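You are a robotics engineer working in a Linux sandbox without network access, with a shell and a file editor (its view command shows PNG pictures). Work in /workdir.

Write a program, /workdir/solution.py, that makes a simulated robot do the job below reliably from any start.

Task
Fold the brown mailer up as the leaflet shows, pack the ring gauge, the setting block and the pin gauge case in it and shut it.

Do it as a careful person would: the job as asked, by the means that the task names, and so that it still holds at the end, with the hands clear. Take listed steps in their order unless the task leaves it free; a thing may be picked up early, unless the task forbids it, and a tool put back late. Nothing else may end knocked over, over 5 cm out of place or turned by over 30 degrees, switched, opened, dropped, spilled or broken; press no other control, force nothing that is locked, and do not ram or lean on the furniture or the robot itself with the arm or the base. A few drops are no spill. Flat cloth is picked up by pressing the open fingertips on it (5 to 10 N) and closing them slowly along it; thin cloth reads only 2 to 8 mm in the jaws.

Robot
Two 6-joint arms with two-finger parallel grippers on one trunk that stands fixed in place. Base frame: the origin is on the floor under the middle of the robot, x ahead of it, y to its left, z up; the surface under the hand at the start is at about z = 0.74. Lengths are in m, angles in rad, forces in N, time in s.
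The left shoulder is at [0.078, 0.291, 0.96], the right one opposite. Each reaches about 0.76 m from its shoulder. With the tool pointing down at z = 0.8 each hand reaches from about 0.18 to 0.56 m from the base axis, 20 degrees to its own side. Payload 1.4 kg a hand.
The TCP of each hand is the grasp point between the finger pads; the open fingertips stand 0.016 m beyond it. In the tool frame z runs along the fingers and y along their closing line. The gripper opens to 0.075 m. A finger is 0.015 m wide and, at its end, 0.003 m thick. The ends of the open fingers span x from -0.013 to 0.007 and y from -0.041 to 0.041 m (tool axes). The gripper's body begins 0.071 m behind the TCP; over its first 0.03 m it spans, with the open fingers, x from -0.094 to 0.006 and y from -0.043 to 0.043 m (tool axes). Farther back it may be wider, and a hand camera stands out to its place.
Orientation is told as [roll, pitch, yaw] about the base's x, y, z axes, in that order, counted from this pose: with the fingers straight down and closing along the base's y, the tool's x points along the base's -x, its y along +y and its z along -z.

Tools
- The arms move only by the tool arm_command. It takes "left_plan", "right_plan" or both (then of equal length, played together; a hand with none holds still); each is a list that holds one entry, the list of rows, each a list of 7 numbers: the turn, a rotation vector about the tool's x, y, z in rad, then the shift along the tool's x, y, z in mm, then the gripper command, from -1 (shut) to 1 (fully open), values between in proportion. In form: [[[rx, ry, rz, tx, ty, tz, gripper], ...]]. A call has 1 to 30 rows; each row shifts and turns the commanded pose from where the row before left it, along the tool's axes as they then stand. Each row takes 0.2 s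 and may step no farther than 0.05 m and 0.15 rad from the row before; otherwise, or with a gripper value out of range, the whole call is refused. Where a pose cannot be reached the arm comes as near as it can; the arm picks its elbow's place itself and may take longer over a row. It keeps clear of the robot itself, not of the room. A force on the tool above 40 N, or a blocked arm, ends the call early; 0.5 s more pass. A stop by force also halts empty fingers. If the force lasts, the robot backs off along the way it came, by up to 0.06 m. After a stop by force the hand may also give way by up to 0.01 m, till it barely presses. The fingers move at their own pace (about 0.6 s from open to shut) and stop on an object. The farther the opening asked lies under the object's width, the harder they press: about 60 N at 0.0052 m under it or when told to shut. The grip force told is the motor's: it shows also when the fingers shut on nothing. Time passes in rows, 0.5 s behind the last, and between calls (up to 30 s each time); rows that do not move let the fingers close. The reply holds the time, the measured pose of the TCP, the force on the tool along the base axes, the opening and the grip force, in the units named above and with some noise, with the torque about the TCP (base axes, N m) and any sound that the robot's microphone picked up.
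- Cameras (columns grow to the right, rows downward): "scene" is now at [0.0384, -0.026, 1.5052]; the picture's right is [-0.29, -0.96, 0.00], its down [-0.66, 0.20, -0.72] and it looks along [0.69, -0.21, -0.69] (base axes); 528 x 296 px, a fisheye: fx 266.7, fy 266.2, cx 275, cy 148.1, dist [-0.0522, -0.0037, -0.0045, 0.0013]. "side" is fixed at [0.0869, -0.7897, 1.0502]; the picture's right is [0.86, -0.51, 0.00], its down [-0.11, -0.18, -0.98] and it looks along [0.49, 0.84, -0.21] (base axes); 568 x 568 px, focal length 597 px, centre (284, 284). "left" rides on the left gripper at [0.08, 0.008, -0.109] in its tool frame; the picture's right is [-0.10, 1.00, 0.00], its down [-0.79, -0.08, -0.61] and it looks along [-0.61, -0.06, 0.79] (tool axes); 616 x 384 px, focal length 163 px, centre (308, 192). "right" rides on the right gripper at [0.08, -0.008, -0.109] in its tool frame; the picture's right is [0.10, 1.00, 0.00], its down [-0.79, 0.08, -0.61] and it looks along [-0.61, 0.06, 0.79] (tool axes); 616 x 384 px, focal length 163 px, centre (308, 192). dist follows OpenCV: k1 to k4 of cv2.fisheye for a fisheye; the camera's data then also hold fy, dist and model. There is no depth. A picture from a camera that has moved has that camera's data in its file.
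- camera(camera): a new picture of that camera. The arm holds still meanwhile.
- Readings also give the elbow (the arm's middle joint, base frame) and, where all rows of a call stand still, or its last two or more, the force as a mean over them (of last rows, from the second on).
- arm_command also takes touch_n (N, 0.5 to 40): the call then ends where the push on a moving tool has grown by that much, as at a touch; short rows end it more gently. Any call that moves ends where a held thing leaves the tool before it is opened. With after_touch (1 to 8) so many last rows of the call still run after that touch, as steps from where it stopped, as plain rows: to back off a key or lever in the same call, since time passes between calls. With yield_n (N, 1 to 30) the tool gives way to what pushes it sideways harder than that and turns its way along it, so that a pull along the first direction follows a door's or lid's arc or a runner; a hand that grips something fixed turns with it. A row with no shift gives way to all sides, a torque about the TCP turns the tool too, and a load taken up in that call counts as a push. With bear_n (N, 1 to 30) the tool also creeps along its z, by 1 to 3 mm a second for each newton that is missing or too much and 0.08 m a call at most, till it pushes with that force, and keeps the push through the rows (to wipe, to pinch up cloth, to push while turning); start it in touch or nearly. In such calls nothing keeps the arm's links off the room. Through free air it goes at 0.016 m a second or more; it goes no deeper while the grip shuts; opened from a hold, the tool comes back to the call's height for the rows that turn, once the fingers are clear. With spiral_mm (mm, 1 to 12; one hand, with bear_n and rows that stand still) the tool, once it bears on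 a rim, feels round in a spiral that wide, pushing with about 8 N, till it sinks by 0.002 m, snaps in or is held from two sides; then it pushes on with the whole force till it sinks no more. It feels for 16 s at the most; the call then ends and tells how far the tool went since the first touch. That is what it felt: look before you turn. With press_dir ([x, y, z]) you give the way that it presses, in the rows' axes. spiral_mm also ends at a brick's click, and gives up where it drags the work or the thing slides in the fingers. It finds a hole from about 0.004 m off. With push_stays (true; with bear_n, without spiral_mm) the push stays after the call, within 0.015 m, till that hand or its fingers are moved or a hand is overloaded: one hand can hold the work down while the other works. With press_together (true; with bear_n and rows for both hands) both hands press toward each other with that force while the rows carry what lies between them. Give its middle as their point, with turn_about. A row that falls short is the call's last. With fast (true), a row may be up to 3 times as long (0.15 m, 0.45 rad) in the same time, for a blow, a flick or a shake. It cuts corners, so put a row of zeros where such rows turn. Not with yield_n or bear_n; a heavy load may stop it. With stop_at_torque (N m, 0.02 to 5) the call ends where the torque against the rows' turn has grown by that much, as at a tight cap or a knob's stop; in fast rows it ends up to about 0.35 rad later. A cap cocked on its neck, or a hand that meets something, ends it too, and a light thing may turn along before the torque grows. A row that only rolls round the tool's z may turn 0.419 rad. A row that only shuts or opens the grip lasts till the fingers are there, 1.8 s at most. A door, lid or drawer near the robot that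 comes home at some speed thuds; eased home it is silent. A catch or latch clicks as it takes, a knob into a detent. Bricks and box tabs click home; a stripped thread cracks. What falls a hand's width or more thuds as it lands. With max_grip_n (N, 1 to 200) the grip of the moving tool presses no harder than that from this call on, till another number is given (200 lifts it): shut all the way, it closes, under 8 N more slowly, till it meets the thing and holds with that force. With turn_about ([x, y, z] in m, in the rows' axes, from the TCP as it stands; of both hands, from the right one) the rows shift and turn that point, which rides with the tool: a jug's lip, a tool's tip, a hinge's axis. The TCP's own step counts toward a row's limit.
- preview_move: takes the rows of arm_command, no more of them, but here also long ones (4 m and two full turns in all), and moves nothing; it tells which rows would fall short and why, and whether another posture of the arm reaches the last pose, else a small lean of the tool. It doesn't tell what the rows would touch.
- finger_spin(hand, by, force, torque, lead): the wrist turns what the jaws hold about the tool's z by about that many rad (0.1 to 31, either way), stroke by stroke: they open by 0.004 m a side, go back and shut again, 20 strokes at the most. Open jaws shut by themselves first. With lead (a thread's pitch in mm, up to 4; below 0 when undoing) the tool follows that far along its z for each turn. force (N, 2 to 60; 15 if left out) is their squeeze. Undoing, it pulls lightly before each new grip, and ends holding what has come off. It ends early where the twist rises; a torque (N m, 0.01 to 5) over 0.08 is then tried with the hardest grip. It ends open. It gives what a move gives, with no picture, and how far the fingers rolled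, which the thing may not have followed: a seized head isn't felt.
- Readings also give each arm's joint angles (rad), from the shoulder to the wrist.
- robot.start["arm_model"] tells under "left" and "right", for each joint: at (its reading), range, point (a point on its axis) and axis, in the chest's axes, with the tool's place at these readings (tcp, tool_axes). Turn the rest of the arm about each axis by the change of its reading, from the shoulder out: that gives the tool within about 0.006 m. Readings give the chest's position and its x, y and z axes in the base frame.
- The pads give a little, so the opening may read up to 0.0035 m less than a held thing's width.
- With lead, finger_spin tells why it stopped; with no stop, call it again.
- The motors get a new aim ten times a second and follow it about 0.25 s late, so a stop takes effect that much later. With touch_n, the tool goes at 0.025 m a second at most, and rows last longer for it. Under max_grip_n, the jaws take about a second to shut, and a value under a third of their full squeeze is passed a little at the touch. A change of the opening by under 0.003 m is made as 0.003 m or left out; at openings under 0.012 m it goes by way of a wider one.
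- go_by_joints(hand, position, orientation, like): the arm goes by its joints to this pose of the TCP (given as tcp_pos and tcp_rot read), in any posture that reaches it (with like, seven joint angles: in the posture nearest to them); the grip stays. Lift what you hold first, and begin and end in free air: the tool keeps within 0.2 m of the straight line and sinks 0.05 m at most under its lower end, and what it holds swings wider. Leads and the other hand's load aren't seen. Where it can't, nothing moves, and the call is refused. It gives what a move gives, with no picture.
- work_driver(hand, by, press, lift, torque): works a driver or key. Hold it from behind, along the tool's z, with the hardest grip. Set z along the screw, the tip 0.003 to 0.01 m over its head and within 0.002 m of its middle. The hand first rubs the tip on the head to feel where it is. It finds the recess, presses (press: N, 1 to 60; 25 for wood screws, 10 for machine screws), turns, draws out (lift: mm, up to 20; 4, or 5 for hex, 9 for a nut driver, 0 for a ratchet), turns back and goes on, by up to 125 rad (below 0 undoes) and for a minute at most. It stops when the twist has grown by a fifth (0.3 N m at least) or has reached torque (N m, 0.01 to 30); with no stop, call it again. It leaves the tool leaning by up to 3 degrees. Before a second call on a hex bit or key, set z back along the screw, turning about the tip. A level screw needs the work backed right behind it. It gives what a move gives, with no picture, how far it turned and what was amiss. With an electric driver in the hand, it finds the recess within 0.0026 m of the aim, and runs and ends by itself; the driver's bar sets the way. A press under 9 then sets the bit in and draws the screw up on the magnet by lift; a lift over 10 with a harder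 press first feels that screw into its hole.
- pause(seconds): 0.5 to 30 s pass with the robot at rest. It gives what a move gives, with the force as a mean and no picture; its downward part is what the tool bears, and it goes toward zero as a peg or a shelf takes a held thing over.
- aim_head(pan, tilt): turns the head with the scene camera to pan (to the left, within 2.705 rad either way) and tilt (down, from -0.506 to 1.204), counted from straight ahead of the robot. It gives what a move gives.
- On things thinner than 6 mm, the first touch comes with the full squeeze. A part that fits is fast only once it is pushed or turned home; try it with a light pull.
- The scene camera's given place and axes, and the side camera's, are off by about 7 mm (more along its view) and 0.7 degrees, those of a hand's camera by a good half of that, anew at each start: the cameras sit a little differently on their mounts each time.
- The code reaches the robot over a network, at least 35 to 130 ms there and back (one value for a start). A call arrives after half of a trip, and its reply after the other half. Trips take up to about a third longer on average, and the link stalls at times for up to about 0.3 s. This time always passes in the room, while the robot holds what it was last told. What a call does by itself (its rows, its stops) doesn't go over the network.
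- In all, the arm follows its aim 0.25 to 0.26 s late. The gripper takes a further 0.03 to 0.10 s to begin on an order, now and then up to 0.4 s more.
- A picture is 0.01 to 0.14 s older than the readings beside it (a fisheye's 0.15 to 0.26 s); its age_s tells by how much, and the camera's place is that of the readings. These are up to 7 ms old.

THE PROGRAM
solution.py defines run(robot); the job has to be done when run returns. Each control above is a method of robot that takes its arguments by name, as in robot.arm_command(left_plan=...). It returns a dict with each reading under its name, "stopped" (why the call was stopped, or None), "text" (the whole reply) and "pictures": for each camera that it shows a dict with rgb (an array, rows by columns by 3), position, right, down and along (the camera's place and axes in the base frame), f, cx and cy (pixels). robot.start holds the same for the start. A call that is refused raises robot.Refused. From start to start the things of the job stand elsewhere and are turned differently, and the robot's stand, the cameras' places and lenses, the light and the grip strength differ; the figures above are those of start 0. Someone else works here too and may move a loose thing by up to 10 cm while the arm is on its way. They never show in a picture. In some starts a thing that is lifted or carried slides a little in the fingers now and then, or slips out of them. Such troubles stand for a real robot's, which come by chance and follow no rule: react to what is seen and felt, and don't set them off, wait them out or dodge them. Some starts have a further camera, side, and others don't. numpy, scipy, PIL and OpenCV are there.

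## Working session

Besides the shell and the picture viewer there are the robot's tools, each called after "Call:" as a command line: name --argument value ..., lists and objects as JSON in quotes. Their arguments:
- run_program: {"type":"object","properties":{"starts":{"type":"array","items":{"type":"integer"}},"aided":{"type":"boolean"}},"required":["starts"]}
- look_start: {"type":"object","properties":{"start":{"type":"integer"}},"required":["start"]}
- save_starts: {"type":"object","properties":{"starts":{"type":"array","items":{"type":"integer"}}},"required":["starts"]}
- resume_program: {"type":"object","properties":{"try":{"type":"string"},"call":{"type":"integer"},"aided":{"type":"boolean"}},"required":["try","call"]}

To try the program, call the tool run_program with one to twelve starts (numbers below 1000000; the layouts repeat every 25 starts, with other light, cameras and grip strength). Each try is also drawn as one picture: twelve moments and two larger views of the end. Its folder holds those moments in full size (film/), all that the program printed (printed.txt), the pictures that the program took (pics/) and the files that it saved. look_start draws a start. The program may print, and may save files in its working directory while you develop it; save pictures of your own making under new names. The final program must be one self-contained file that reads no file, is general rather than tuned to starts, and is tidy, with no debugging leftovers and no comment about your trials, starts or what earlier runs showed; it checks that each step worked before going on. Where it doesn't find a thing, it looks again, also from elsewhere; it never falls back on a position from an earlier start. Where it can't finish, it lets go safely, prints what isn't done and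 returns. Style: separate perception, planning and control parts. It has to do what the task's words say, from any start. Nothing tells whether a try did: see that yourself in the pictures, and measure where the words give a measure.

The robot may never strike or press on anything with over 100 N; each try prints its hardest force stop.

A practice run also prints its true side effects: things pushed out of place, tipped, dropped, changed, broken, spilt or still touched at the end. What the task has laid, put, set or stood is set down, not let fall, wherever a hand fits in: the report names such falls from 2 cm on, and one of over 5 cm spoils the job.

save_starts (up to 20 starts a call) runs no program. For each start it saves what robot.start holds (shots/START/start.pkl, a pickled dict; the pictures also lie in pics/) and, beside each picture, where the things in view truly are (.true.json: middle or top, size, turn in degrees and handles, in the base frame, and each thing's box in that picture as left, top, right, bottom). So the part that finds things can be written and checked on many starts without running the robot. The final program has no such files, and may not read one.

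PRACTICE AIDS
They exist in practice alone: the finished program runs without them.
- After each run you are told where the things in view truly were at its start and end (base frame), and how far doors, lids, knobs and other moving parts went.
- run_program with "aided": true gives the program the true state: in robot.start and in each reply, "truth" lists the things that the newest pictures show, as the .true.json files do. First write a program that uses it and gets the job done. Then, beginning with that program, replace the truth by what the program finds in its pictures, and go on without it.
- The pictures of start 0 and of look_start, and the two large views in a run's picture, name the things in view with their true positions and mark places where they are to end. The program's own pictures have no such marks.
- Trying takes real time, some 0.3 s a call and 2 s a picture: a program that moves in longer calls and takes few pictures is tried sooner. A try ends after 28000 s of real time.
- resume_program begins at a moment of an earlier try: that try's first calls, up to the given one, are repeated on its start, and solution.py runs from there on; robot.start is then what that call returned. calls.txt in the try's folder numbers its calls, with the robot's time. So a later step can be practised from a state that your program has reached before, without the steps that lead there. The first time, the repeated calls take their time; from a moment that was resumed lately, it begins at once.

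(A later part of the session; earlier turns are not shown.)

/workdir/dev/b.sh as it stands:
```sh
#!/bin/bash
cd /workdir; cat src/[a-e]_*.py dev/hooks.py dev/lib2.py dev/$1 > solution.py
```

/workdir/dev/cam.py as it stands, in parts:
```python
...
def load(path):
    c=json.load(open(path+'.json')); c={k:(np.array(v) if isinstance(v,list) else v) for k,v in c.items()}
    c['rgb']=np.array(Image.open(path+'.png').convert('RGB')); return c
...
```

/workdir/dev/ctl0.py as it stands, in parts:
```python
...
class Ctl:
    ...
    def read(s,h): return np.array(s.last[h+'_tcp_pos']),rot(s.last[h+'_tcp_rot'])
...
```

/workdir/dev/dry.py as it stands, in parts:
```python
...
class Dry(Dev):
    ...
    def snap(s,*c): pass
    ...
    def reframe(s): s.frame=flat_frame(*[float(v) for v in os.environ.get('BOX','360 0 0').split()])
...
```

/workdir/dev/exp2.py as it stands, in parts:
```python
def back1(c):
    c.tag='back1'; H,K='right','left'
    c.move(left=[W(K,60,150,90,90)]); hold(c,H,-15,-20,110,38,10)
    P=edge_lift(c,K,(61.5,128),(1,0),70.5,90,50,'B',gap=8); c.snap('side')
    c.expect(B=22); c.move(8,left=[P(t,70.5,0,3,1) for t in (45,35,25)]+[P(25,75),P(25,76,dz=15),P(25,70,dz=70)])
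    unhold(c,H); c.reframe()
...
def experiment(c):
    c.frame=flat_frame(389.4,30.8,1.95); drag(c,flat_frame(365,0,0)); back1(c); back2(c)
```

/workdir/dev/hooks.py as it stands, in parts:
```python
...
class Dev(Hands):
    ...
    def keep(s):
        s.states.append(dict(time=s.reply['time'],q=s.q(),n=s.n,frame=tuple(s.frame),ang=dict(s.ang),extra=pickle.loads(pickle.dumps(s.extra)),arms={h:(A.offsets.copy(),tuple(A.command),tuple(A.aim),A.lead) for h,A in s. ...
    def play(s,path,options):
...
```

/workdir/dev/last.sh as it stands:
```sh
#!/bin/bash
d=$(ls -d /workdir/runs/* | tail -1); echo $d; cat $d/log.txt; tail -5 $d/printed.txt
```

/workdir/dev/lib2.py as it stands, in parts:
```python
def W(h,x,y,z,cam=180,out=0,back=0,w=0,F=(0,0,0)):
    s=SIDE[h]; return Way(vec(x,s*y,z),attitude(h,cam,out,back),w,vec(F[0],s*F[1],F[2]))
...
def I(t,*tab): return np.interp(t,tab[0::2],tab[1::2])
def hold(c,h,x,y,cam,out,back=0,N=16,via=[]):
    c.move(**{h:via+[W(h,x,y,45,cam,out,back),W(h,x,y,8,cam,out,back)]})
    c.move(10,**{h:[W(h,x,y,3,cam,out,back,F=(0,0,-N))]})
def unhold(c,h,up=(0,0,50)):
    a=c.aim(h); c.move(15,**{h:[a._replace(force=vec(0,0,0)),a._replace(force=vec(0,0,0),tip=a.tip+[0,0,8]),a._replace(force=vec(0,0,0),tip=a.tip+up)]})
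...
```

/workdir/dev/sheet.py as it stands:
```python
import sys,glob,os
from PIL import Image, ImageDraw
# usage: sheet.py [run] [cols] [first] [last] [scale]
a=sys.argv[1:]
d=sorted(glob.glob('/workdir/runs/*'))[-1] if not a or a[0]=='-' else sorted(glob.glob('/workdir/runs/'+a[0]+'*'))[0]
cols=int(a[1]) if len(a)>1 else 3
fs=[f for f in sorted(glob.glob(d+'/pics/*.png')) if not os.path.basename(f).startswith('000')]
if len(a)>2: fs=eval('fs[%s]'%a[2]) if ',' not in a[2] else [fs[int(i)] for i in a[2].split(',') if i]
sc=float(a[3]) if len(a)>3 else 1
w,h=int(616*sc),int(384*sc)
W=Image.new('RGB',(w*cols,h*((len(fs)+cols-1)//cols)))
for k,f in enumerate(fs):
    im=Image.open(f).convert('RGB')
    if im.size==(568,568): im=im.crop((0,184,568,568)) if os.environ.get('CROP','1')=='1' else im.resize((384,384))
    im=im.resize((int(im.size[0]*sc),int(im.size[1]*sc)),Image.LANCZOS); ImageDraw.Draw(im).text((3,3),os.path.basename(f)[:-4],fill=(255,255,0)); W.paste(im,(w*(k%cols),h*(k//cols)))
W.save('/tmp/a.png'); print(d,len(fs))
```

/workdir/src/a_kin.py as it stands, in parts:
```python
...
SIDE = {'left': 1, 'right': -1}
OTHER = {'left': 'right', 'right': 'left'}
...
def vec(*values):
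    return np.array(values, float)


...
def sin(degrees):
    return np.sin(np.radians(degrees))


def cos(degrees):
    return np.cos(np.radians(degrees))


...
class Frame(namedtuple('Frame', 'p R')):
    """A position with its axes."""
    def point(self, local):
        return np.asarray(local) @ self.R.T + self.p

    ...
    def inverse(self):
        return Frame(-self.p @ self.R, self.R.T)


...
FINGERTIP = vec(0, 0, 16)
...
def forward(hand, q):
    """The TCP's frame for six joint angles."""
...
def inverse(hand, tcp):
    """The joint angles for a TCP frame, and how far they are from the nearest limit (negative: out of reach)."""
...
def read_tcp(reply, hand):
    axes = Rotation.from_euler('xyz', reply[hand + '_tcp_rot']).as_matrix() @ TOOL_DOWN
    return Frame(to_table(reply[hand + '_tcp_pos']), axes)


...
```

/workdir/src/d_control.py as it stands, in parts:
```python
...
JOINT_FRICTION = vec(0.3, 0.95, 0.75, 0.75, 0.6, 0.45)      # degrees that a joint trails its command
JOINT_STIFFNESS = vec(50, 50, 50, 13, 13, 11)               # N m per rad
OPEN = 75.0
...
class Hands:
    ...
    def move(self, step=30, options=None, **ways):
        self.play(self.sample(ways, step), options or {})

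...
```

View /workdir/runs/020_start2/film.png

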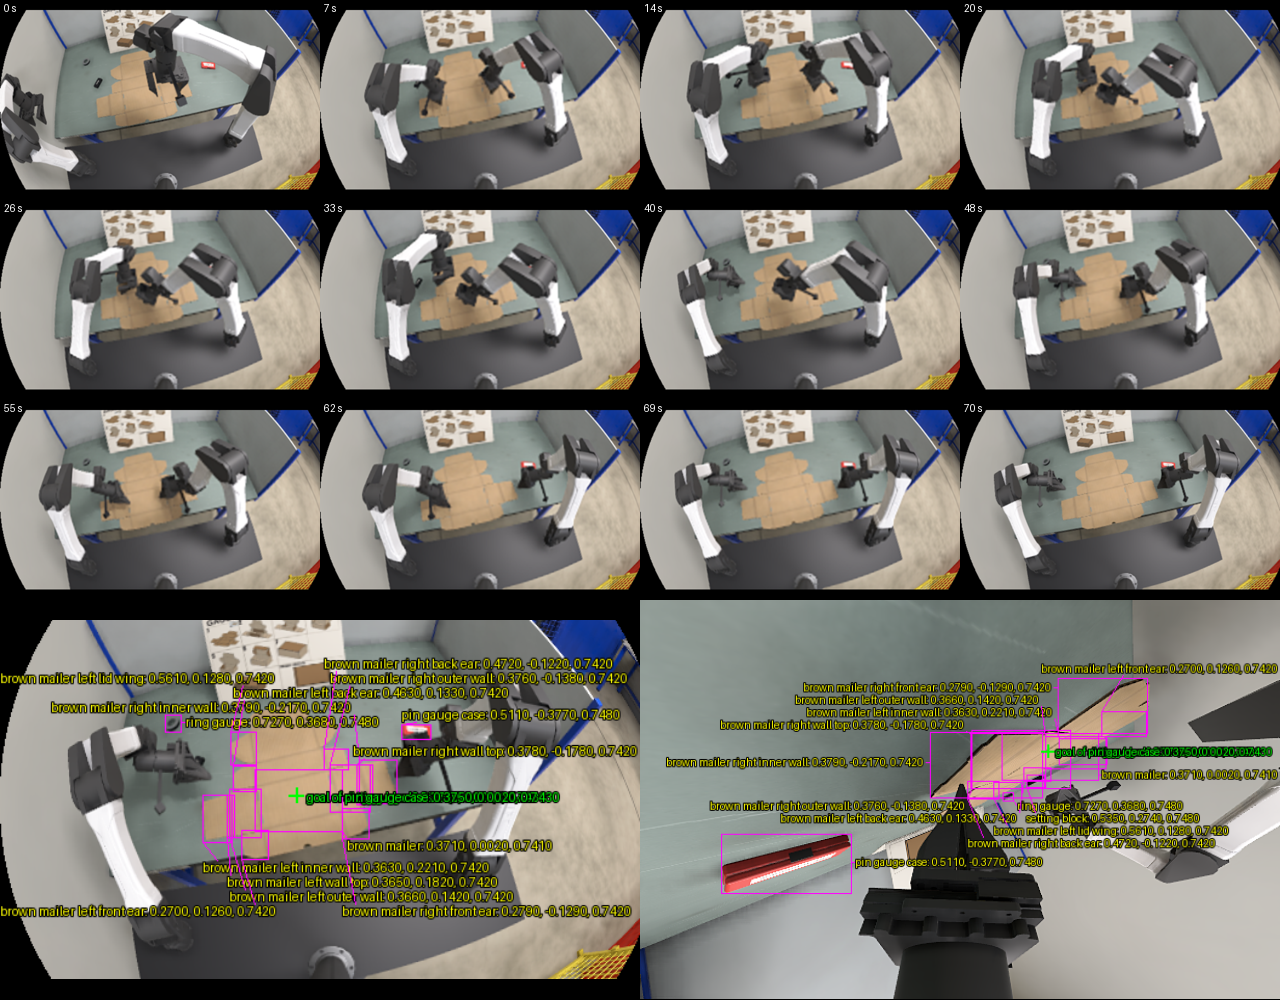

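```bash
cd /workdir/dev; cat stiff.py; python3 - <<'E'
s=open('hooks.py').read()
s=s.replace("s.states.append(dict(time=s.reply['time'],","s.states.append(dict(ft={h:np.r_[s.reply[h+'_wrist_force'],s.reply[h+'_ft_torque']] for h in SIDE},tcp={h:tuple(read_tcp(s.reply,h)) for h in SIDE},tag=s.tag,time=s.reply['time'],")
open('hooks.py','w').write(s)
E
cat > exp3.py <<'E'
def experiment(c):
    c.quiet=True
    c.move(left=[W('left',60,150,90,90)],right=[W('right',0,130,60,160,10)])
    for x,y,cam,out,back in [(0,130,160,10,0),(-20,60,110,35,10),(180,130,90,0,0),(-60,150,180,30,20)]:
        c.move(**{h:[W(h,x,y,40,cam,out,back),W(h,x,y,8,cam,out,back)] for h in SIDE})
        for F in [(0,0,-2),(0,0,-5),(0,0,-8),(0,0,-12),(3,0,-12),(6,0,-12),(0,0,-12),(-4,0,-12),(0,0,-12),(0,3,-12),(0,5,-12),(0,0,-12),(0,-4,-12),(0,0,-15),(0,0,-15),(0,0,-15),(0,0,-8),(0,0,-3)]:
            c.tag=str(F); c.move(10,**{h:[W(h,x,y,3,cam,out,back,F=F)]*3 for h in SIDE})
        c.move(**{h:[W(h,x,y,8,cam,out,back),W(h,x,y,50,cam,out,back)] for h in SIDE})
E
./b.sh exp3.py
```

```text
from kin import *
import pickle,glob
def jac(h,q):
    p,R=fk(h,q); J=[]
    for e in np.eye(6):
        p2,R2=fk(h,q+1e-5*e); J.append(np.r_[(p2-p),Rot.from_matrix(R2@R.T).as_rotvec()]/1e-5)
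    return np.array(J).T
if __name__=='__main__':
  for h in SIDE:
    E=[];T=[]
    for f in glob.glob('../runs/00[6-9]*/log.pkl'):
        for l in pickle.load(open(f,'rb')):
            if l['kind']!='move': continue
            r=l['reply']; q=ik(h,np.array(r[h+'_tcp_pos']),rot(r[h+'_tcp_rot']))[0]; qc=ik(h,*l['cmd'][h])[0]
            E.append(qc-q); T.append(-jac(h,q).T@np.r_[r[h+'_wrist_force'],r[h+'_ft_torque']])
    E=np.array(E);T=np.array(T)
    for j in range(6):
        a=np.polyfit(E[:,j],T[:,j],1); print(h,j,a.round(2),np.std(np.polyval(a,E[:,j])-T[:,j]).round(3),np.degrees([E[:,j].min(),E[:,j].max()]).round(1))
```

Call:
resume_program --try "020_start2" --call 5 --aided false

```text
start 2: the program ran to its end; ended at 101 s after 65 calls; force stops 0; side effects: none; picture: runs/021_start2/film.png
truly, at the start (base frame, m): brown mailer middle [0.389, 0.031, 0.741], turned -88.0 degrees; ring gauge middle [0.727, 0.368, 0.748], turned -105.0 degrees; brown mailer inside top [0.393, 0.031, 0.743], turned -88.0 degrees; setting block middle [0.535, 0.274, 0.748], turned 149.0 degrees; pin gauge case middle [0.511, -0.377, 0.748], turned -105.0 degrees; brown mailer right front ear middle [0.297, -0.1, 0.741], turned to -0.0 degrees (shut 90.0, open 0.0); brown mailer front wall middle [0.292, 0.027, 0.741], turned to 0.0 degrees (shut 90.0, open 0.0); brown mailer right outer wall middle [0.394, -0.109, 0.741], turned to -0.0 degrees (shut 90.0, open 0.0); brown mailer right wall top middle [0.396, -0.149, 0.741], turned to 0.0 degrees (shut 90.0, open 0.0); brown mailer right inner wall middle [0.397, -0.188, 0.741], turned to 0.0 degrees (shut 90.0, open 0.0); brown mailer right back ear middle [0.491, -0.093, 0.741], turned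 to 0.0 degrees (shut 90.0, open 0.0); brown mailer left front ear middle [0.288, 0.155, 0.741], turned to -0.0 degrees (shut 90.0, open 0.0); brown mailer back wall middle [0.488, 0.034, 0.741], turned to -0.0 degrees (shut 90.0, open 0.0); brown mailer left inner wall middle [0.382, 0.25, 0.741], turned to 0.0 degrees (shut 90.0, open 0.0); brown mailer left outer wall middle [0.385, 0.171, 0.741], turned to 0.0 degrees (shut 90.0, open 0.0); brown mailer left wall top middle [0.383, 0.211, 0.741], turned to 0.0 degrees (shut 90.0, open 0.0)
truly, at the end (base frame, m): brown mailer middle [0.369, 0.004, 0.742], turned -90.0 degrees; ring gauge middle [0.727, 0.368, 0.748], turned -105.0 degrees; brown mailer inside top [0.373, 0.004, 0.743], turned -90.0 degrees; setting block middle [0.535, 0.274, 0.748], turned 149.0 degrees; pin gauge case middle [0.511, -0.377, 0.748], turned -105.0 degrees; brown mailer left front ear middle [0.272, 0.132, 0.742], turned to 0.0 degrees (shut 90.0, open 0.0); brown mailer right front ear middle [0.272, -0.124, 0.742], turned to 0.0 degrees (shut 90.0, open 0.0); brown mailer left outer wall middle [0.369, 0.144, 0.742], turned to 0.2 degrees (shut 90.0, open 0.0); brown mailer left wall top middle [0.369, 0.184, 0.742], turned to 0.2 degrees (shut 90.0, open 0.0); brown mailer right wall top middle [0.369, -0.176, 0.742], turned to 0.4 degrees (shut 90.0, open 0.0); brown mailer right outer wall middle [0.369, -0.136, 0.742], turned to 0.0 degrees (shut 90.0, open 0.0); brown mailer right inner wall middle [0.369, -0.215, 0.742], turned to -0.0 degrees (shut 90.0, open 0.0); brown mailer left inner wall middle [0.369, 0.223, 0.742], turned to -0.0 degrees (shut 90.0, open 0.0); brown mailer front wall middle [0.271, 0.004, 0.742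], turned to 0.0 degrees (shut 90.0, open 0.0); brown mailer left back ear middle [0.465, 0.132, 0.742], turned to 0.1 degrees (shut 90.0, open 0.0); brown mailer right back ear middle [0.465, -0.124, 0.742], turned to 0.0 degrees (shut 90.0, open 0.0)
truly, parts that move: brown mailer right front ear turns from 90 (shut) to 0 (open) degrees: -0 at the start, -0 to -0 on the way, 0 at the end; brown mailer front wall turns from 90 (shut) to 0 (open) degrees: 0 at the start, 0 to 0 on the way, 0 at the end; brown mailer right outer wall turns from 90 (shut) to 0 (open) degrees: -0 at the start, -0 to 0.1 on the way, 0 at the end; brown mailer right wall top turns from 90 (shut) to 0 (open) degrees: 0 at the start, 0 to 0.4 on the way, 0.4 at the end; brown mailer right inner wall turns from 90 (shut) to 0 (open) degrees: 0 at the start, 0 to 0 on the way, -0 at the end; brown mailer right back ear turns from 90 (shut) to 0 (open) degrees: 0 at the start, 0 to 0 on the way, 0 at the end; brown mailer left front ear turns from 90 (shut) to 0 (open) degrees: -0 at the start, -0 to -0 on the way, 0 at the end; brown mailer back wall turns from 90 (shut) to 0 (open) degrees: -0 at the start, -0 to -0 on the way, -0 at the end
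```

```bash
cd /workdir/dev; cat > stiff2.py <<'E'
import pickle,sys,glob
exec(open('../src/a_kin.py').read())
def jac(h,q):
    f=forward(h,q); J=[]
    for e in np.eye(6):
        g=forward(h,q+0.001*e); J.append(np.r_[(g.p-f.p)/1000,Rotation.from_matrix(g.R@f.R.T).as_rotvec()]/np.radians(0.001))
    return np.array(J).T
S=[s for f in sys.argv[1:] for s in pickle.load(open(f,'rb'))]
for h in SIDE:
    E=[];T=[]
    for s in S:
        q=inverse(h,Frame(*s['tcp'][h]))[0]; qc=inverse(h,Frame(*s['arms'][h][1]))[0]
        E.append(np.radians(qc-q)); T.append(-jac(h,q).T@s['ft'][h])
    E=np.array(E);T=np.array(T)
    for j in range(6):
        a=np.polyfit(E[:,j],T[:,j],1); print(h,j,a.round(2),np.std(np.polyval(a,E[:,j])-T[:,j]).round(3),np.degrees([E[:,j].min(),E[:,j].max()]).round(1))
    if h=='left':
        for s,e,t in list(zip(S,E,T))[2:22]:
            q=inverse(h,Frame(*s['tcp'][h]))[0]; tip=forward(h,q+s['arms'][h][0]).point(FINGERTIP)
            print('%-14s'%s['tag'],s['ft'][h][:3],np.degrees(e).round(1),t.round(1),(tip-s['arms'][h][2][0]).round(1))
E
python3 stiff2.py ../runs/021_start2/states.pkl; tail -3 ../runs/021_start2/log.txt
```

```text
left 0 [72.93  0.17] 0.345 [-3.   1.9]
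left 1 [78.27 -0.29] 0.993 [-1.1  8.3]
left 2 [46.03  1.22] 1.1 [-8.3  4.3]
left 3 [11.9  -0.05] 0.472 [-8.3  7.6]
left 4 [11.67  0.07] 0.146 [-5.   6.1]
left 5 [10.66 -0.03] 0.071 [-1.9  0.4]
(0, 0, -2)     [ 0.8 -0.4  4.7] [-0.1  1.5  1.2 -1.5  0.2  0.3] [-0.   1.6  1.1  0.   0.1 -0. ] [-2.7  0.6 -0.7]
(0, 0, -5)     [-0.2  0.5 10.7] [-0.1  2.6  1.5 -1.6  0.6  0.1] [ 0.1  3.3  1.5 -0.4  0.3 -0.1] [-3.3  0.8 -1.3]
(0, 0, -8)     [ 1.2  0.1 13.4] [ 0.   3.6  2.1 -1.9  1.2 -0. ] [ 0.2  4.4  2.5 -0.2  0.3 -0.1] [-3.3  1.2 -2. ]
(0, 0, -12)    [ 1.6  0.1 19.6] [ 0.   5.   2.7 -2.2  1.7 -0.2] [ 0.2  6.5  3.6 -0.3  0.6 -0.1] [-3.6  1.3 -2.8]
(3, 0, -12)    [-2.6  1.3 17.6] [-0.5  4.3  1.5 -5.3  2.6 -0.4] [-0.1  5.   1.5 -1.2  0.6 -0.1] [-2.3  1.9 -2.5]
(6, 0, -12)    [-5.5  1.2 16.2] [-0.9  3.7  0.2 -8.3  3.5 -0.7] [-0.6  4.   0.2 -1.8  0.8 -0.2] [-1.1  2.3 -2.4]
(0, 0, -12)    [ 1.8  0.2 20.6] [ 0.1  4.9  2.8 -2.3  1.9 -0.1] [ 0.3  6.8  3.8 -0.3  0.6 -0.1] [-3.5  1.4 -2.8]
(-4, 0, -12)   [ 5.2  0.6 21.8] [0.6 5.8 4.3 1.4 0.8 0. ] [ 1.   7.8  5.2  0.4  0.3 -0.1] [-9.1  1.  -3.8]
(0, 0, -12)    [ 1.3  0.5 20.6] [ 0.1  4.8  3.  -2.4  2.  -0.3] [ 0.4  6.8  3.6 -0.4  0.6 -0.2] [-3.7  0.8 -3. ]
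(0, 3, -12)    [ 2.  -2.6 19.7] [-0.7  5.2  3.1 -0.9  4.1 -0.9] [-0.5  6.8  4.2  0.   1.  -0.3] [-4.8  3.3 -3.7]
(0, 5, -12)    [ 1.9 -3.7 20.2] [-1.   5.3  3.4 -0.   6.1 -1.2] [-0.8  7.   4.4  0.1  1.3 -0.3] [-5.5  4.5 -4.2]
(0, 0, -12)    [ 2.5  0.9 20.1] [ 0.3  4.9  2.7 -2.1  2.7 -0.3] [ 0.6  6.8  4.  -0.1  0.5 -0.1] [-4.1  0.3 -2.9]
(0, -4, -12)   [ 1.4  4.6 19.5] [ 1.6  4.5  1.9 -3.8  0.2  0.4] [ 1.6  6.1  2.9 -0.7  0.   0. ] [-4.5 -1.9 -2.5]
(0, 0, -15)    [ 3.2  0.9 23.5] [ 0.3  5.9  3.  -2.3  3.1 -0.4] [ 0.8  7.9  4.6 -0.1  0.6 -0.1] [-5.7  0.8 -4.2]
(0, 0, -15)    [ 1.6  1.5 23.4] [ 0.3  5.9  3.  -2.3  3.1 -0.4] [ 0.7  7.5  3.9 -0.5  0.5 -0.1] [-5.7  0.8 -4.2]
(0, 0, -15)    [ 2.7  1.3 24.2] [ 0.3  5.9  3.  -2.3  3.1 -0.4] [ 0.8  8.1  4.5 -0.2  0.6 -0.1] [-5.7  0.8 -4.2]
(0, 0, -8)     [ 1.2  1.9 15.1] [ 0.3  3.5  2.  -1.7  2.1 -0.2] [ 0.7  5.   2.6 -0.3  0.3 -0. ] [-3.9 -0.2 -2.2]
(0, 0, -3)     [-0.6  0.9  9.2] [ 0.3  1.8  1.  -1.2  1.5 -0.2] [ 0.1  2.7  1.1 -0.5  0.3 -0. ] [-3.9 -0.3 -1.2]
(0, 0, -3)     [ 0.5  0.5 -1.7] [ 0.1 -0.9 -0.4  0.5  0.6 -0.1] [ 0.2 -0.4 -0.1  0.2 -0.1  0.1] [ 0.6 -2.   2.1]
(0, 0, -3)     [-1.7  1.4  3.7] [ 0.3  1.   0.4 -0.7 -0.3 -0.5] [ 0.   0.8 -0.2 -0.2  0.1 -0.1] [-2.9  0.4 -0.6]
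right 0 [7.804e+01 1.000e-02] 0.242 [-3.  2.]
right 1 [7.377e+01 7.000e-02] 0.505 [-1.   8.4]
right 2 [60.18  0.94] 1.005 [-1.5  4.1]
right 3 [ 9.86 -0.08] 0.327 [-8.4  8.3]
right 4 [11.92  0.06] 0.141 [-5.   6.4]
right 5 [ 9.58 -0.01] 0.067 [-1.7  0.7]
#68 pic left
#69 pic right
#70 pic side
```

```bash
cd /workdir/dev; grep -n -i "trouble\|!!" ../runs/021_start2/log.txt | cut -c1-400; cat >> stiff2.py <<'E'
    for j in range(6):
        r=least_squares(lambda a:np.polyval(a,E[:,j])-T[:,j],[50,0],loss='cauchy',f_scale=0.2); print('robust',h,j,r.x.round(2),np.median(np.abs(r.fun)).round(2),np.argsort(-np.abs(r.fun))[:4],np.sort(-np.abs(r.fun))[:4].round(1))
E
python3 stiff2.py ../runs/021_start2/states.pkl | grep robust
```

```text
2:   !! None ["left hand out of reach, approached as far as the arm can: row 17 (row 17: the arm would meet the robot's body; short by 0.004 m and 0.017 rad)"]
3:TROUBLE a move fell short: out of reach
robust left 0 [71.51  0.21] 0.23 [57 53 60 27] [-0.8 -0.7 -0.6 -0.6]
robust left 1 [74.97  0.19] 0.31 [60 43 42 51] [-6.2 -2.1 -2.  -1.6]
robust left 2 [76.43 -0.1 ] 0.36 [60 41 46 44] [-10.2  -2.6  -2.4  -2.2]
robust left 3 [12.58  0.09] 0.17 [60 51 43 42] [-2.2 -1.5 -1.2 -1.1]
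robust left 4 [11.66  0.08] 0.11 [20 22 61 44] [-0.3 -0.3 -0.3 -0.3]
robust left 5 [10.54 -0.03] 0.04 [51 53 60 20] [-0.2 -0.2 -0.2 -0.1]
robust right 0 [7.846e+01 3.000e-02] 0.15 [48 54 59 39] [-0.8 -0.7 -0.5 -0.4]
robust right 1 [73.68  0.1 ] 0.32 [ 1 10  0 60] [-1.4 -1.  -1.  -0.9]
robust right 2 [75.47  0.12] 0.29 [59 48 51 46] [-3.4 -3.2 -3.2 -3.1]
robust right 3 [10.38 -0.12] 0.2 [41 20 45 43] [-1.1 -0.9 -0.7 -0.6]
robust right 4 [11.83  0.06] 0.09 [40 23 61 24] [-0.4 -0.3 -0.3 -0.3]
robust right 5 [ 9.66 -0.01] 0.04 [41 40 43 50] [-0.2 -0.2 -0.2 -0.1]
```

```bash
cd /workdir/dev; sed -i 's/JOINT_STIFFNESS = vec(50, 50, 50, 13, 13, 11)  /JOINT_STIFFNESS = vec(76, 76, 76, 11, 11.5, 10)/' ../src/d_control.py; grep -n JOINT_STIFFNESS ../src/d_control.py | head -1; sed -i 's/c.frame=flat_frame(389.4,30.8,1.95); drag(c,flat_frame(365,0,0)); back1/c.reframe(); back1/' exp2.py; ./b.sh exp2.py
```

```text
6:JOINT_STIFFNESS = vec(76, 76, 76, 11, 11.5, 10)             # N m per rad
```

Call:
resume_program --try "020_start2" --call 5 --aided true

```text
start 2: the program ran to its end; ended at 26 s after 9 calls; force stops 1, the hardest at 40 N; side effects: mailer is still touched; picture: runs/022_start2/film.png
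truly, at the start (base frame, m): brown mailer middle [0.389, 0.031, 0.741], turned -88.0 degrees; ring gauge middle [0.727, 0.368, 0.748], turned -105.0 degrees; brown mailer inside top [0.393, 0.031, 0.743], turned -88.0 degrees; setting block middle [0.535, 0.274, 0.748], turned 149.0 degrees; pin gauge case middle [0.511, -0.377, 0.748], turned -105.0 degrees; brown mailer right front ear middle [0.297, -0.1, 0.741], turned to -0.0 degrees (shut 90.0, open 0.0); brown mailer front wall middle [0.292, 0.027, 0.741], turned to 0.0 degrees (shut 90.0, open 0.0); brown mailer right outer wall middle [0.394, -0.109, 0.741], turned to -0.0 degrees (shut 90.0, open 0.0); brown mailer right wall top middle [0.396, -0.149, 0.741], turned to 0.0 degrees (shut 90.0, open 0.0); brown mailer right inner wall middle [0.397, -0.188, 0.741], turned to 0.0 degrees (shut 90.0, open 0.0); brown mailer right back ear middle [0.491, -0.093, 0.741], turned to 0.0 degrees (shut 90.0, open 0.0); brown mailer left front ear middle [0.288, 0.155, 0.741], turned to -0.0 degrees (shut 90.0, open 0.0); brown mailer back wall middle [0.488, 0.034, 0.741], turned to -0.0 degrees (shut 90.0, open 0.0); brown mailer left inner wall middle [0.382, 0.25, 0.741], turned to 0.0 degrees (shut 90.0, open 0.0); brown mailer left outer wall middle [0.385, 0.171, 0.741], turned to 0.0 degrees (shut 90.0, open 0.0); brown mailer left wall top middle [0.383, 0.211, 0.741], turned to 0.0 degrees (shut 90.0, open 0.0)
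truly, at the end (base frame, m): brown mailer middle [0.369, 0.006, 0.741], turned -89.0 degrees; brown mailer inside top [0.373, 0.006, 0.743], turned -89.0 degrees; setting block middle [0.535, 0.274, 0.748], turned 149.0 degrees; brown mailer left back ear middle [0.464, 0.134, 0.742], turned to 1.2 degrees (shut 90.0, open 0.0); brown mailer front wall middle [0.271, 0.005, 0.742], turned to 0.1 degrees (shut 90.0, open 0.0); brown mailer left lid wing middle [0.562, 0.127, 0.742], turned to -0.0 degrees (shut 90.0, open 0.0); brown mailer left outer wall middle [0.367, 0.146, 0.741], turned to -0.0 degrees (shut 90.0, open 0.0); brown mailer left wall top middle [0.367, 0.186, 0.742], turned to 0.1 degrees (shut 90.0, open 0.0); brown mailer back wall middle [0.467, 0.007, 0.742], turned to 0.0 degrees (shut 90.0, open 0.0); brown mailer left inner wall middle [0.367, 0.225, 0.742], turned to -0.0 degrees (shut 90.0, open 0.0); brown mailer left front ear middle [0.271, 0.132, 0.742], turned to 0.1 degrees (shut 90.0, open 0.0); brown mailer right outer wall middle [0.37, -0.134, 0.742], turned to 0.1 degrees (shut 90.0, open 0.0); brown mailer right front ear middle [0.273, -0.123, 0.742], turned to 0.0 degrees (shut 90.0, open 0.0); brown mailer lid middle [0.563, 0.008, 0.742], turned to -0.0 degrees (shut 90.0, open 0.0); brown mailer right back ear middle [0.467, -0.121, 0.742], turned to 0.0 degrees (shut 90.0, open 0.0); brown mailer right wall top middle [0.37, -0.174, 0.742], turned to 0.1 degrees (shut 90.0, open 0.0)
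truly, parts that move: brown mailer right front ear turns from 90 (shut) to 0 (open) degrees: -0 at the start, -0 to -0 on the way, 0 at the end; brown mailer front wall turns from 90 (shut) to 0 (open) degrees: 0 at the start, 0 to 0.1 on the way, 0.1 at the end; brown mailer right outer wall turns from 90 (shut) to 0 (open) degrees: -0 at the start, -0 to 0.1 on the way, 0.1 at the end; brown mailer right wall top turns from 90 (shut) to 0 (open) degrees: 0 at the start, 0 to 0.1 on the way, 0.1 at the end; brown mailer right inner wall turns from 90 (shut) to 0 (open) degrees: 0 at the start, 0 to 0 on the way, -0 at the end; brown mailer right back ear turns from 90 (shut) to 0 (open) degrees: 0 at the start, 0 to 0 on the way, 0 at the end; brown mailer left front ear turns from 90 (shut) to 0 (open) degrees: -0 at the start, -0 to 0.1 on the way, 0.1 at the end; brown mailer back wall turns from 90 (shut) to 0 (open) degrees: -0 at the start, -0 to -0 on the way, 0 at the end
```

```bash
cd /workdir/dev; ./last.sh; python3 sheet.py - 3 : 0.8
```

```text
/workdir/runs/022_start2
        box (368 4 0) z0 t0 
restored /workdir/runs/020_start2/states.pkl 5
#6 14s back1 | l (60 150 90) err(0 0 -4) F(-1 0 -1) w0.0
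#7 17s back1 | r (-15 20 8) err(-3 -1 0) F(0 0 2) w0.0
        box (369 4 0) z1 t0 
#8 19s back1 | r (-15 20 3) err(-4 -5 0) F(-2 -6 27) w0.0
        box (369 4 0) z0 t0 
#9 20s back1 | l (105 128 12) err(0 -1 -2) F(0 0 2) w70.0
#10 24s back1 | l (97 128 4) err(-6 -4 0) F(9 0 4) w70.6
#11 25s back1 | l (98 127 5) err(0 0 0) F(-3 1 0) w70.0
   !! stopped in row 6 (right hand): the force on the tool passed its limit at 40 N (the readings are from after the stop); the commanded pose is now the measured one ['stops so far: 1, the hardest at 40 N', 'stopped in row 6 (right hand): the force on the tool passed its limit at 40 N (the readings are from after the stop); the commanded pose is now the measured one']
        box (369 6 1) z1 t0 Lbe=1
TROUBLE a move fell short: stopped in row 6 (right hand): the force on the tool passed its limit at 40 N (the readings are from after the stop); the commanded pose is now the measured one
#12 pic left
        box (369 6 1) z0 t0 Lbe=1
#13 pic right
#14 pic side
/workdir/runs/022_start2 3
```

View /tmp/a.png

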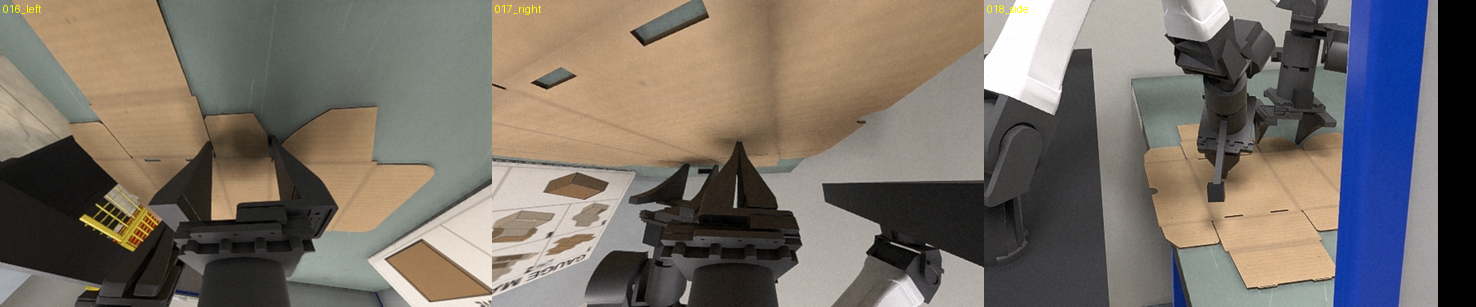

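```bash
cd /workdir/dev; python3 -c "
import pickle
for r in ['020','022']:
  for s in pickle.load(open('../runs/%s_start2/states.pkl'%r,'rb')):
    if 'ft' in s: print(r,s['n'],s['ft']['right'],s['tcp']['right'][0].round(1),s['q'][7:].round(2))"; cat ../runs/022_start2/calls.txt | cut -c1-200
```

```text
022 6 [ 0.7   0.2  -1.    0.06 -0.02  0.  ] [ 362.5 -132.2   69.9] [0.4  0.57 0.   1.8  0.72 1.37 0.07]
022 7 [ 0.3  -0.3   2.1  -0.05  0.06 -0.04] [348.3  10.3  18.9] [ 0.71  0.61  0.    2.09 -0.14  1.2  -0.34]
022 8 [-2.10e+00 -6.40e+00  2.67e+01 -1.00e-02 -1.70e-01 -2.00e-02] [347.2   6.5  14.6] [ 0.71  0.62  0.    2.1  -0.14  1.2  -0.35]
022 9 [-8.00e-01 -4.10e+00  2.39e+01  1.00e-02 -7.00e-02 -5.00e-02] [347.    6.3  14.5] [ 0.71  0.62  0.    2.1  -0.14  1.2  -0.35]
022 10 [-2.70e+00 -4.70e+00  2.51e+01 -1.00e-02 -1.50e-01 -1.00e-02] [347.    6.4  14.5] [ 0.71  0.62  0.    2.1  -0.14  1.2  -0.35]
022 11 [-1.4  -0.7   0.7   0.13  0.02  0.02] [346.6  10.6  18.7] [ 0.7   0.62  0.    2.1  -0.15  1.17 -0.34]
1 3.8 s arm_command
2 4.8 s arm_command
3 7.0 s arm_command
4 8.6 s arm_command
5 11.0 s arm_command
6 14.0 s arm_command
7 17.0 s arm_command
8 18.8 s arm_command
9 20.1 s arm_command
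10 23.6 s arm_command
11 25.3 s arm_command
12 25.4 s camera
13 25.4 s camera
14 25.5 s camera
```

```bash
cd /workdir/dev; python3 - <<'E'
s=open('lib2.py').read()
a=s.index('def hold('); b=s.index('def unhold')
s=s[:a]+'''def low(way):
    R=way.R; return way._replace(tip=way.tip+[0,0,7*abs(R[2,0])+(way.width/2+3)*abs(R[2,1])])
def hold(c,h,x,y,cam,out,back=0,N=12,via=[],Fc=(0,0)):
    c.move(**{h:via+[W(h,x,y,45,cam,out,back),low(W(h,x,y,8,cam,out,back))]})
    c.move(10,**{h:[low(W(h,x,y,3,cam,out,back,F=(0,0,-N))),low(W(h,x,y,3,cam,out,back,F=(*Fc,-N)))]})
'''+s[b:]
open('lib2.py','w').write(s)
s=open('exp2.py').read()
s=s.replace("hold(c,H,-15,-20,110,38,10)","hold(c,H,-30,-90,110,35,15,Fc=(3,0))")
open('exp2.py','w').write(s)
E
./b.sh exp2.py; BOX="365 0 0" python3 dry.py | head -5
```

```text
2 back1 [15]: hands 1@12(-62 -43 -71)(-94 -43 -77)
7 back1 [12]: hands 6@11(-37 -58 -55)(-94 -43 -71); Lw l 6@11(5 43 -12)
8 back1 [16]: hands 10@0(-37 -58 -55)(-94 -43 -71); Lid l -1@4(-40 44 -25); Lw l -1@5(-25 44 -22)
13 back2 [15]: Lbe l -1@12(7 10 -20); Lw l -1@13(-28 -8 -20)
14 back2 [8]: Lbe l -1@5(7 17 -38); Lw l -1@1(-53 -18 -47)Traceback (most recent call last):
  File "/workdir/dev/dry.py", line 41, in <module>
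    run(Fake)
    ~~~^^^^^^
  File "<string>", line 305, in run
  File "<string>", line 364, in experiment
  File "<string>", line 358, in back2
  File "<string>", line 227, in move
  File "/workdir/dev/dry.py", line 34, in play
    if bad: say('%d %s [%d]:'%(s.n,s.tag,len(path)),'; '.join(bad))
            ~~~^^^^^^^^^^^^^^^^^^^^^^^^^^^^^^^^^^^^^^^^^^^^^^^^^^^^
  File "<string>", line 243, in say
BrokenPipeError: [Errno 32] Broken pipe
Exception ignored on flushing sys.stdout:
BrokenPipeError: [Errno 32] Broken pipe
```

```bash
cd /workdir/dev; sed -i 's/hold(c,H,-30,-90,110,35,15/hold(c,H,-25,-90,65,35,15/; s/W(K,60,150,90,90)/W(K,100,170,90,90)/' exp2.py; ./b.sh exp2.py; BOX="365 0 0" python3 dry.py 2>&1 | grep back1
```

```text
7 back1 [12]: Lw l 6@11(5 43 -12)
8 back1 [16]: Lid l -1@4(-40 44 -25); Lw l -1@5(-25 44 -22)
```

Call:
resume_program --try "020_start2" --call 5 --aided true

```text
start 2: the program ran to its end; ended at 71 s after 25 calls; force stops 0; side effects: none; picture: runs/023_start2/film.png
truly, at the start (base frame, m): brown mailer middle [0.389, 0.031, 0.741], turned -88.0 degrees; ring gauge middle [0.727, 0.368, 0.748], turned -105.0 degrees; brown mailer inside top [0.393, 0.031, 0.743], turned -88.0 degrees; setting block middle [0.535, 0.274, 0.748], turned 149.0 degrees; pin gauge case middle [0.511, -0.377, 0.748], turned -105.0 degrees; brown mailer right front ear middle [0.297, -0.1, 0.741], turned to -0.0 degrees (shut 90.0, open 0.0); brown mailer front wall middle [0.292, 0.027, 0.741], turned to 0.0 degrees (shut 90.0, open 0.0); brown mailer right outer wall middle [0.394, -0.109, 0.741], turned to -0.0 degrees (shut 90.0, open 0.0); brown mailer right wall top middle [0.396, -0.149, 0.741], turned to 0.0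 degrees (shut 90.0, open 0.0); brown mailer right inner wall middle [0.397, -0.188, 0.741], turned to 0.0 degrees (shut 90.0, open 0.0); brown mailer right back ear middle [0.491, -0.093, 0.741], turned to 0.0 degrees (shut 90.0, open 0.0); brown mailer left front ear middle [0.288, 0.155, 0.741], turned to -0.0 degrees (shut 90.0, open 0.0); brown mailer back wall middle [0.488, 0.034, 0.741], turned to -0.0 degrees (shut 90.0, open 0.0); brown mailer left inner wall middle [0.382, 0.25, 0.741], turned to 0.0 degrees (shut 90.0, open 0.0); brown mailer left outer wall middle [0.385, 0.171, 0.741], turned to 0.0 degrees (shut 90.0, open 0.0); brown mailer left wall top middle [0.383, 0.211, 0.741], turned to 0.0 degrees (shut 90.0, open 0.0)
truly, at the end (base frame, m): brown mailer middle [0.375, 0.001, 0.742], turned -89.0 degrees; ring gauge middle [0.727, 0.368, 0.748], turned -105.0 degrees; brown mailer inside top [0.379, 0.001, 0.743], turned -89.0 degrees; setting block middle [0.535, 0.274, 0.748], turned 149.0 degrees; pin gauge case middle [0.511, -0.377, 0.748], turned -105.0 degrees; brown mailer right inner wall middle [0.379, -0.218, 0.742], turned to -0.0 degrees (shut 90.0, open 0.0); brown mailer right wall top middle [0.379, -0.178, 0.742], turned to 0.1 degrees (shut 90.0, open 0.0); brown mailer left inner wall middle [0.37, 0.22, 0.742], turned to -0.0 degrees (shut 90.0, open 0.0); brown mailer left back ear middle [0.469, 0.131, 0.742], turned to 0.4 degrees (shut 90.0, open 0.0); brown mailer left wall top middle [0.371, 0.181, 0.742], turned to 0.1 degrees (shut 90.0, open 0.0); brown mailer left outer wall middle [0.372, 0.141, 0.742], turned to 0.0 degrees (shut 90.0, open 0.0); brown mailer right outer wall middle [0.378, -0.139, 0.742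], turned to 0.0 degrees (shut 90.0, open 0.0); brown mailer left lid wing middle [0.567, 0.125, 0.742], turned to -0.0 degrees (shut 90.0, open 0.0); brown mailer right front ear middle [0.281, -0.128, 0.742], turned to 0.0 degrees (shut 90.0, open 0.0); brown mailer right back ear middle [0.474, -0.124, 0.742], turned to 0.0 degrees (shut 90.0, open 0.0); brown mailer left front ear middle [0.276, 0.127, 0.742], turned to 0.0 degrees (shut 90.0, open 0.0)
truly, parts that move: brown mailer right front ear turns from 90 (shut) to 0 (open) degrees: -0 at the start, -0 to -0 on the way, 0 at the end; brown mailer front wall turns from 90 (shut) to 0 (open) degrees: 0 at the start, 0 to 0 on the way, 0 at the end; brown mailer right outer wall turns from 90 (shut) to 0 (open) degrees: -0 at the start, -0 to 0.1 on the way, 0 at the end; brown mailer right wall top turns from 90 (shut) to 0 (open) degrees: 0 at the start, 0 to 0.1 on the way, 0.1 at the end; brown mailer right inner wall turns from 90 (shut) to 0 (open) degrees: 0 at the start, 0 to 0 on the way, -0 at the end; brown mailer right back ear turns from 90 (shut) to 0 (open) degrees: 0 at the start, 0 to 0 on the way, 0 at the end; brown mailer left front ear turns from 90 (shut) to 0 (open) degrees: -0 at the start, -0 to -0 on the way, 0 at the end; brown mailer back wall turns from 90 (shut) to 0 (open) degrees: -0 at the start, -0 to 4.3 on the way, 0 at the end
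```

```bash
cd /workdir/dev; ./last.sh | cut -c1-200; python3 sheet.py - 3 : 0.8
```

```text
/workdir/runs/023_start2
        box (368 4 0) z0 t0 
restored /workdir/runs/020_start2/states.pkl 5
#6 14s back1 | l (100 170 90) err(0 1 -2) F(-6 2 0) w0.0
#7 18s back1 | r (-25 90 12) err(-3 -2 -2) F(0 0 2) w0.0
#8 20s back1 | r (-25 90 7) err(-3 -9 -3) F(-4 -4 18) w0.0
#9 21s back1 | l (105 128 12) err(0 -2 -2) F(0 0 2) w70.0
#10 24s back1 | l (97 128 4) err(-7 -3 0) F(6 0 3) w70.6
        box (369 4 0) z0 t0 
#11 27s back1 | l (95 128 21) err(-5 -2 -9) F(10 -2 -2) w70.7
        box (369 4 0) z0 t0 B=4 Lbe=5
#12 30s back1 | l (72 128 58) err(-39 6 -6) F(4 -1 1) w70.0
        box (370 6 1) z0 t0 
#13 pic side
#14 34s back1 | l (90 128 104) err(-1 -3 -3) F(1 0 -2) w70.0
#15 36s back1 | r (-25 90 57) err(-2 1 0) F(0 0 -2) w0.0
        box (371 7 1) z0 t0 
#16 41s back2 | l (120 200 70) err(-2 0 -3) F(3 0 1) w0.0
#17 45s back2 | r (0 -65 13) err(-3 -3 -2) F(-1 0 2) w0.0
#18 46s back2 | r (0 -65 8) err(-8 -6 -4) F(0 -1 16) w0.0
#19 50s back2 | l (122 92 12) err(-4 0 -7) F(1 1 0) w0.0
#20 pic side
#21 52s back2 | l (103 83 45) err(-5 -2 1) F(4 3 -3) w0.0
#22 54s back2 | l (65 80 59) err(-16 -1 -4) F(3 2 -2) w0.0
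#23 57s back2 | l (19 80 41) err(-16 4 -11) F(4 1 -2) w0.0
#24 pic side
#25 62s back2 | r (0 -265 23) err(0 -1 1) F(-2 2 2) w0.0
#26 64s back2 | l (4 80 3) err(-16 9 -2) F(-5 5 13) w0.0
        box (373 4 1) z0 t0 
#27 pic side
#28 70s back2 | l (85 191 69) err(0 -1 -2) F(-7 -3 1) w0.0
        box (375 1 1) z1 t0 
#29 71s back2 | l (85 200 70) err(0 -1 -2) F(-2 -1 1) w0.0
#30 pic side
/workdir/runs/023_start2 5
```

```bash
cd /workdir/dev; cat > exp3.py <<'E'
def side(c,K,Fr,lean,step):
    H=OTHER[K]; s=SIDE[K]; c.tag='side '+K; n=K[0].upper()
    c.move(**{K:[W(K,0,220,90,180)]}); hold(c,H,0,-70,150,30,0,Fc=(0,-2))
    w=70
    def P(th,r,Fz=0,Fr=0,Ft=0,dz=0,lean=lean):
        e=vec(0,cos(th),sin(th)); nn=vec(0,-sin(th),cos(th)); p=vec(0,103.3,dz)+r*e+vec(0,-cos(lean),sin(lean))*w/2
        return W(K,*p,180,lean,0,w,nn*Ft-e*Fr-vec(0,0,Fz))
    L=150.7
    c.move(**{K:[P(0,L+8,dz=60),P(0,L+8,dz=8)]})
    c.move(5,**{K:[P(0,L+8),P(0,L+8,4)]+[P(0,L+8*(1-k),4,Fr*k) for k in np.linspace(0,1,9)[1:]]+[P(0,L,4,Fr)]*2})
    c.move(step,**{K:[P(0,L,1,Fr),P(0,L,0,Fr),P(5,L,0,Fr,0.5),P(10,L,0,Fr,1)]})
    for t in (20,30,40,50,60):
        c.move(step,**{K:[P(t-5,L-(t-5)**2/150,0,Fr*I(t,20,1,50,0.5),1),P(t,L-t*t/150,0,Fr*I(t,20,1,50,0.5),1)]})
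    c.snap('side')
    c.move(10,**{K:[P(60,130),P(40,160),P(40,180),P(60,180)]})
    unhold(c,H); c.reframe()
def experiment(c):
    c.reframe(); side(c,'right',6,5,10); side(c,'left',8,2,10)
E
./b.sh exp3.py; BOX="365 0 0" python3 dry.py 2>&1
```

```text
(no output)
```

Call:
resume_program --try "020_start2" --call 5 --aided true

```text
start 2: the program ran to its end; ended at 64 s after 28 calls; force stops 0; side effects: none; picture: runs/024_start2/film.png
truly, at the start (base frame, m): brown mailer middle [0.389, 0.031, 0.741], turned -88.0 degrees; ring gauge middle [0.727, 0.368, 0.748], turned -105.0 degrees; brown mailer inside top [0.393, 0.031, 0.743], turned -88.0 degrees; setting block middle [0.535, 0.274, 0.748], turned 149.0 degrees; pin gauge case middle [0.511, -0.377, 0.748], turned -105.0 degrees; brown mailer right front ear middle [0.297, -0.1, 0.741], turned to -0.0 degrees (shut 90.0, open 0.0); brown mailer front wall middle [0.292, 0.027, 0.741], turned to 0.0 degrees (shut 90.0, open 0.0); brown mailer right outer wall middle [0.394, -0.109, 0.741], turned to -0.0 degrees (shut 90.0, open 0.0); brown mailer right wall top middle [0.396, -0.149, 0.741], turned to 0.0 degrees (shut 90.0, open 0.0); brown mailer right inner wall middle [0.397, -0.188, 0.741], turned to 0.0 degrees (shut 90.0, open 0.0); brown mailer right back ear middle [0.491, -0.093, 0.741], turned to 0.0 degrees (shut 90.0, open 0.0); brown mailer left front ear middle [0.288, 0.155, 0.741], turned to -0.0 degrees (shut 90.0, open 0.0); brown mailer back wall middle [0.488, 0.034, 0.741], turned to -0.0 degrees (shut 90.0, open 0.0); brown mailer left inner wall middle [0.382, 0.25, 0.741], turned to 0.0 degrees (shut 90.0, open 0.0); brown mailer left outer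 wall middle [0.385, 0.171, 0.741], turned to 0.0 degrees (shut 90.0, open 0.0); brown mailer left wall top middle [0.383, 0.211, 0.741], turned to 0.0 degrees (shut 90.0, open 0.0)
truly, at the end (base frame, m): brown mailer middle [0.368, 0.004, 0.741], turned -90.0 degrees; ring gauge middle [0.727, 0.368, 0.748], turned -105.0 degrees; brown mailer inside top [0.372, 0.004, 0.743], turned -90.0 degrees; setting block middle [0.535, 0.274, 0.748], turned 149.0 degrees; pin gauge case middle [0.511, -0.377, 0.748], turned -105.0 degrees; brown mailer left outer wall middle [0.368, 0.144, 0.742], turned to 0.0 degrees (shut 90.0, open 0.0); brown mailer left front ear middle [0.272, 0.131, 0.742], turned to 0.0 degrees (shut 90.0, open 0.0); brown mailer front wall middle [0.271, 0.004, 0.742], turned to 0.0 degrees (shut 90.0, open 0.0); brown mailer left wall top middle [0.368, 0.183, 0.742], turned to 12.2 degrees (shut 90.0, open 0.0); brown mailer left back ear middle [0.465, 0.131, 0.742], turned to 0.0 degrees (shut 90.0, open 0.0); brown mailer back wall middle [0.466, 0.004, 0.741], turned to 0.0 degrees (shut 90.0, open 0.0); brown mailer left inner wall middle [0.368, 0.221, 0.753], turned to 4.0 degrees (shut 90.0, open 0.0); brown mailer right outer wall middle [0.368, -0.136, 0.742], turned to 0.1 degrees (shut 90.0, open 0.0); brown mailer left lid wing middle [0.563, 0.123, 0.742], turned to 0.0 degrees (shut 90.0, open 0.0); brown mailer lid middle [0.563, 0.004, 0.741], turned to 0.0 degrees (shut 90.0, open 0.0); brown mailer right front ear middle [0.272, -0.124, 0.742], turned to 0.0 degrees (shut 90.0, open 0.0)
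truly, parts that move: brown mailer right front ear turns from 90 (shut) to 0 (open) degrees: -0 at the start, -0 to -0 on the way, 0 at the end; brown mailer front wall turns from 90 (shut) to 0 (open) degrees: 0 at the start, 0 to 0 on the way, 0 at the end; brown mailer right outer wall turns from 90 (shut) to 0 (open) degrees: -0 at the start, -0 to 12.1 on the way, 0.1 at the end; brown mailer right wall top turns from 90 (shut) to 0 (open) degrees: 0 at the start, 0 to 23.5 on the way, 4.5 at the end; brown mailer right inner wall turns from 90 (shut) to 0 (open) degrees: 0 at the start, -1.6 to 14.6 on the way, -1.6 at the end; brown mailer right back ear turns from 90 (shut) to 0 (open) degrees: 0 at the start, 0 to 0 on the way, 0 at the end; brown mailer left front ear turns from 90 (shut) to 0 (open) degrees: -0 at the start, -0 to -0 on the way, 0 at the end; brown mailer back wall turns from 90 (shut) to 0 (open) degrees: -0 at the start, -0 to -0 on the way, 0 at the end
```

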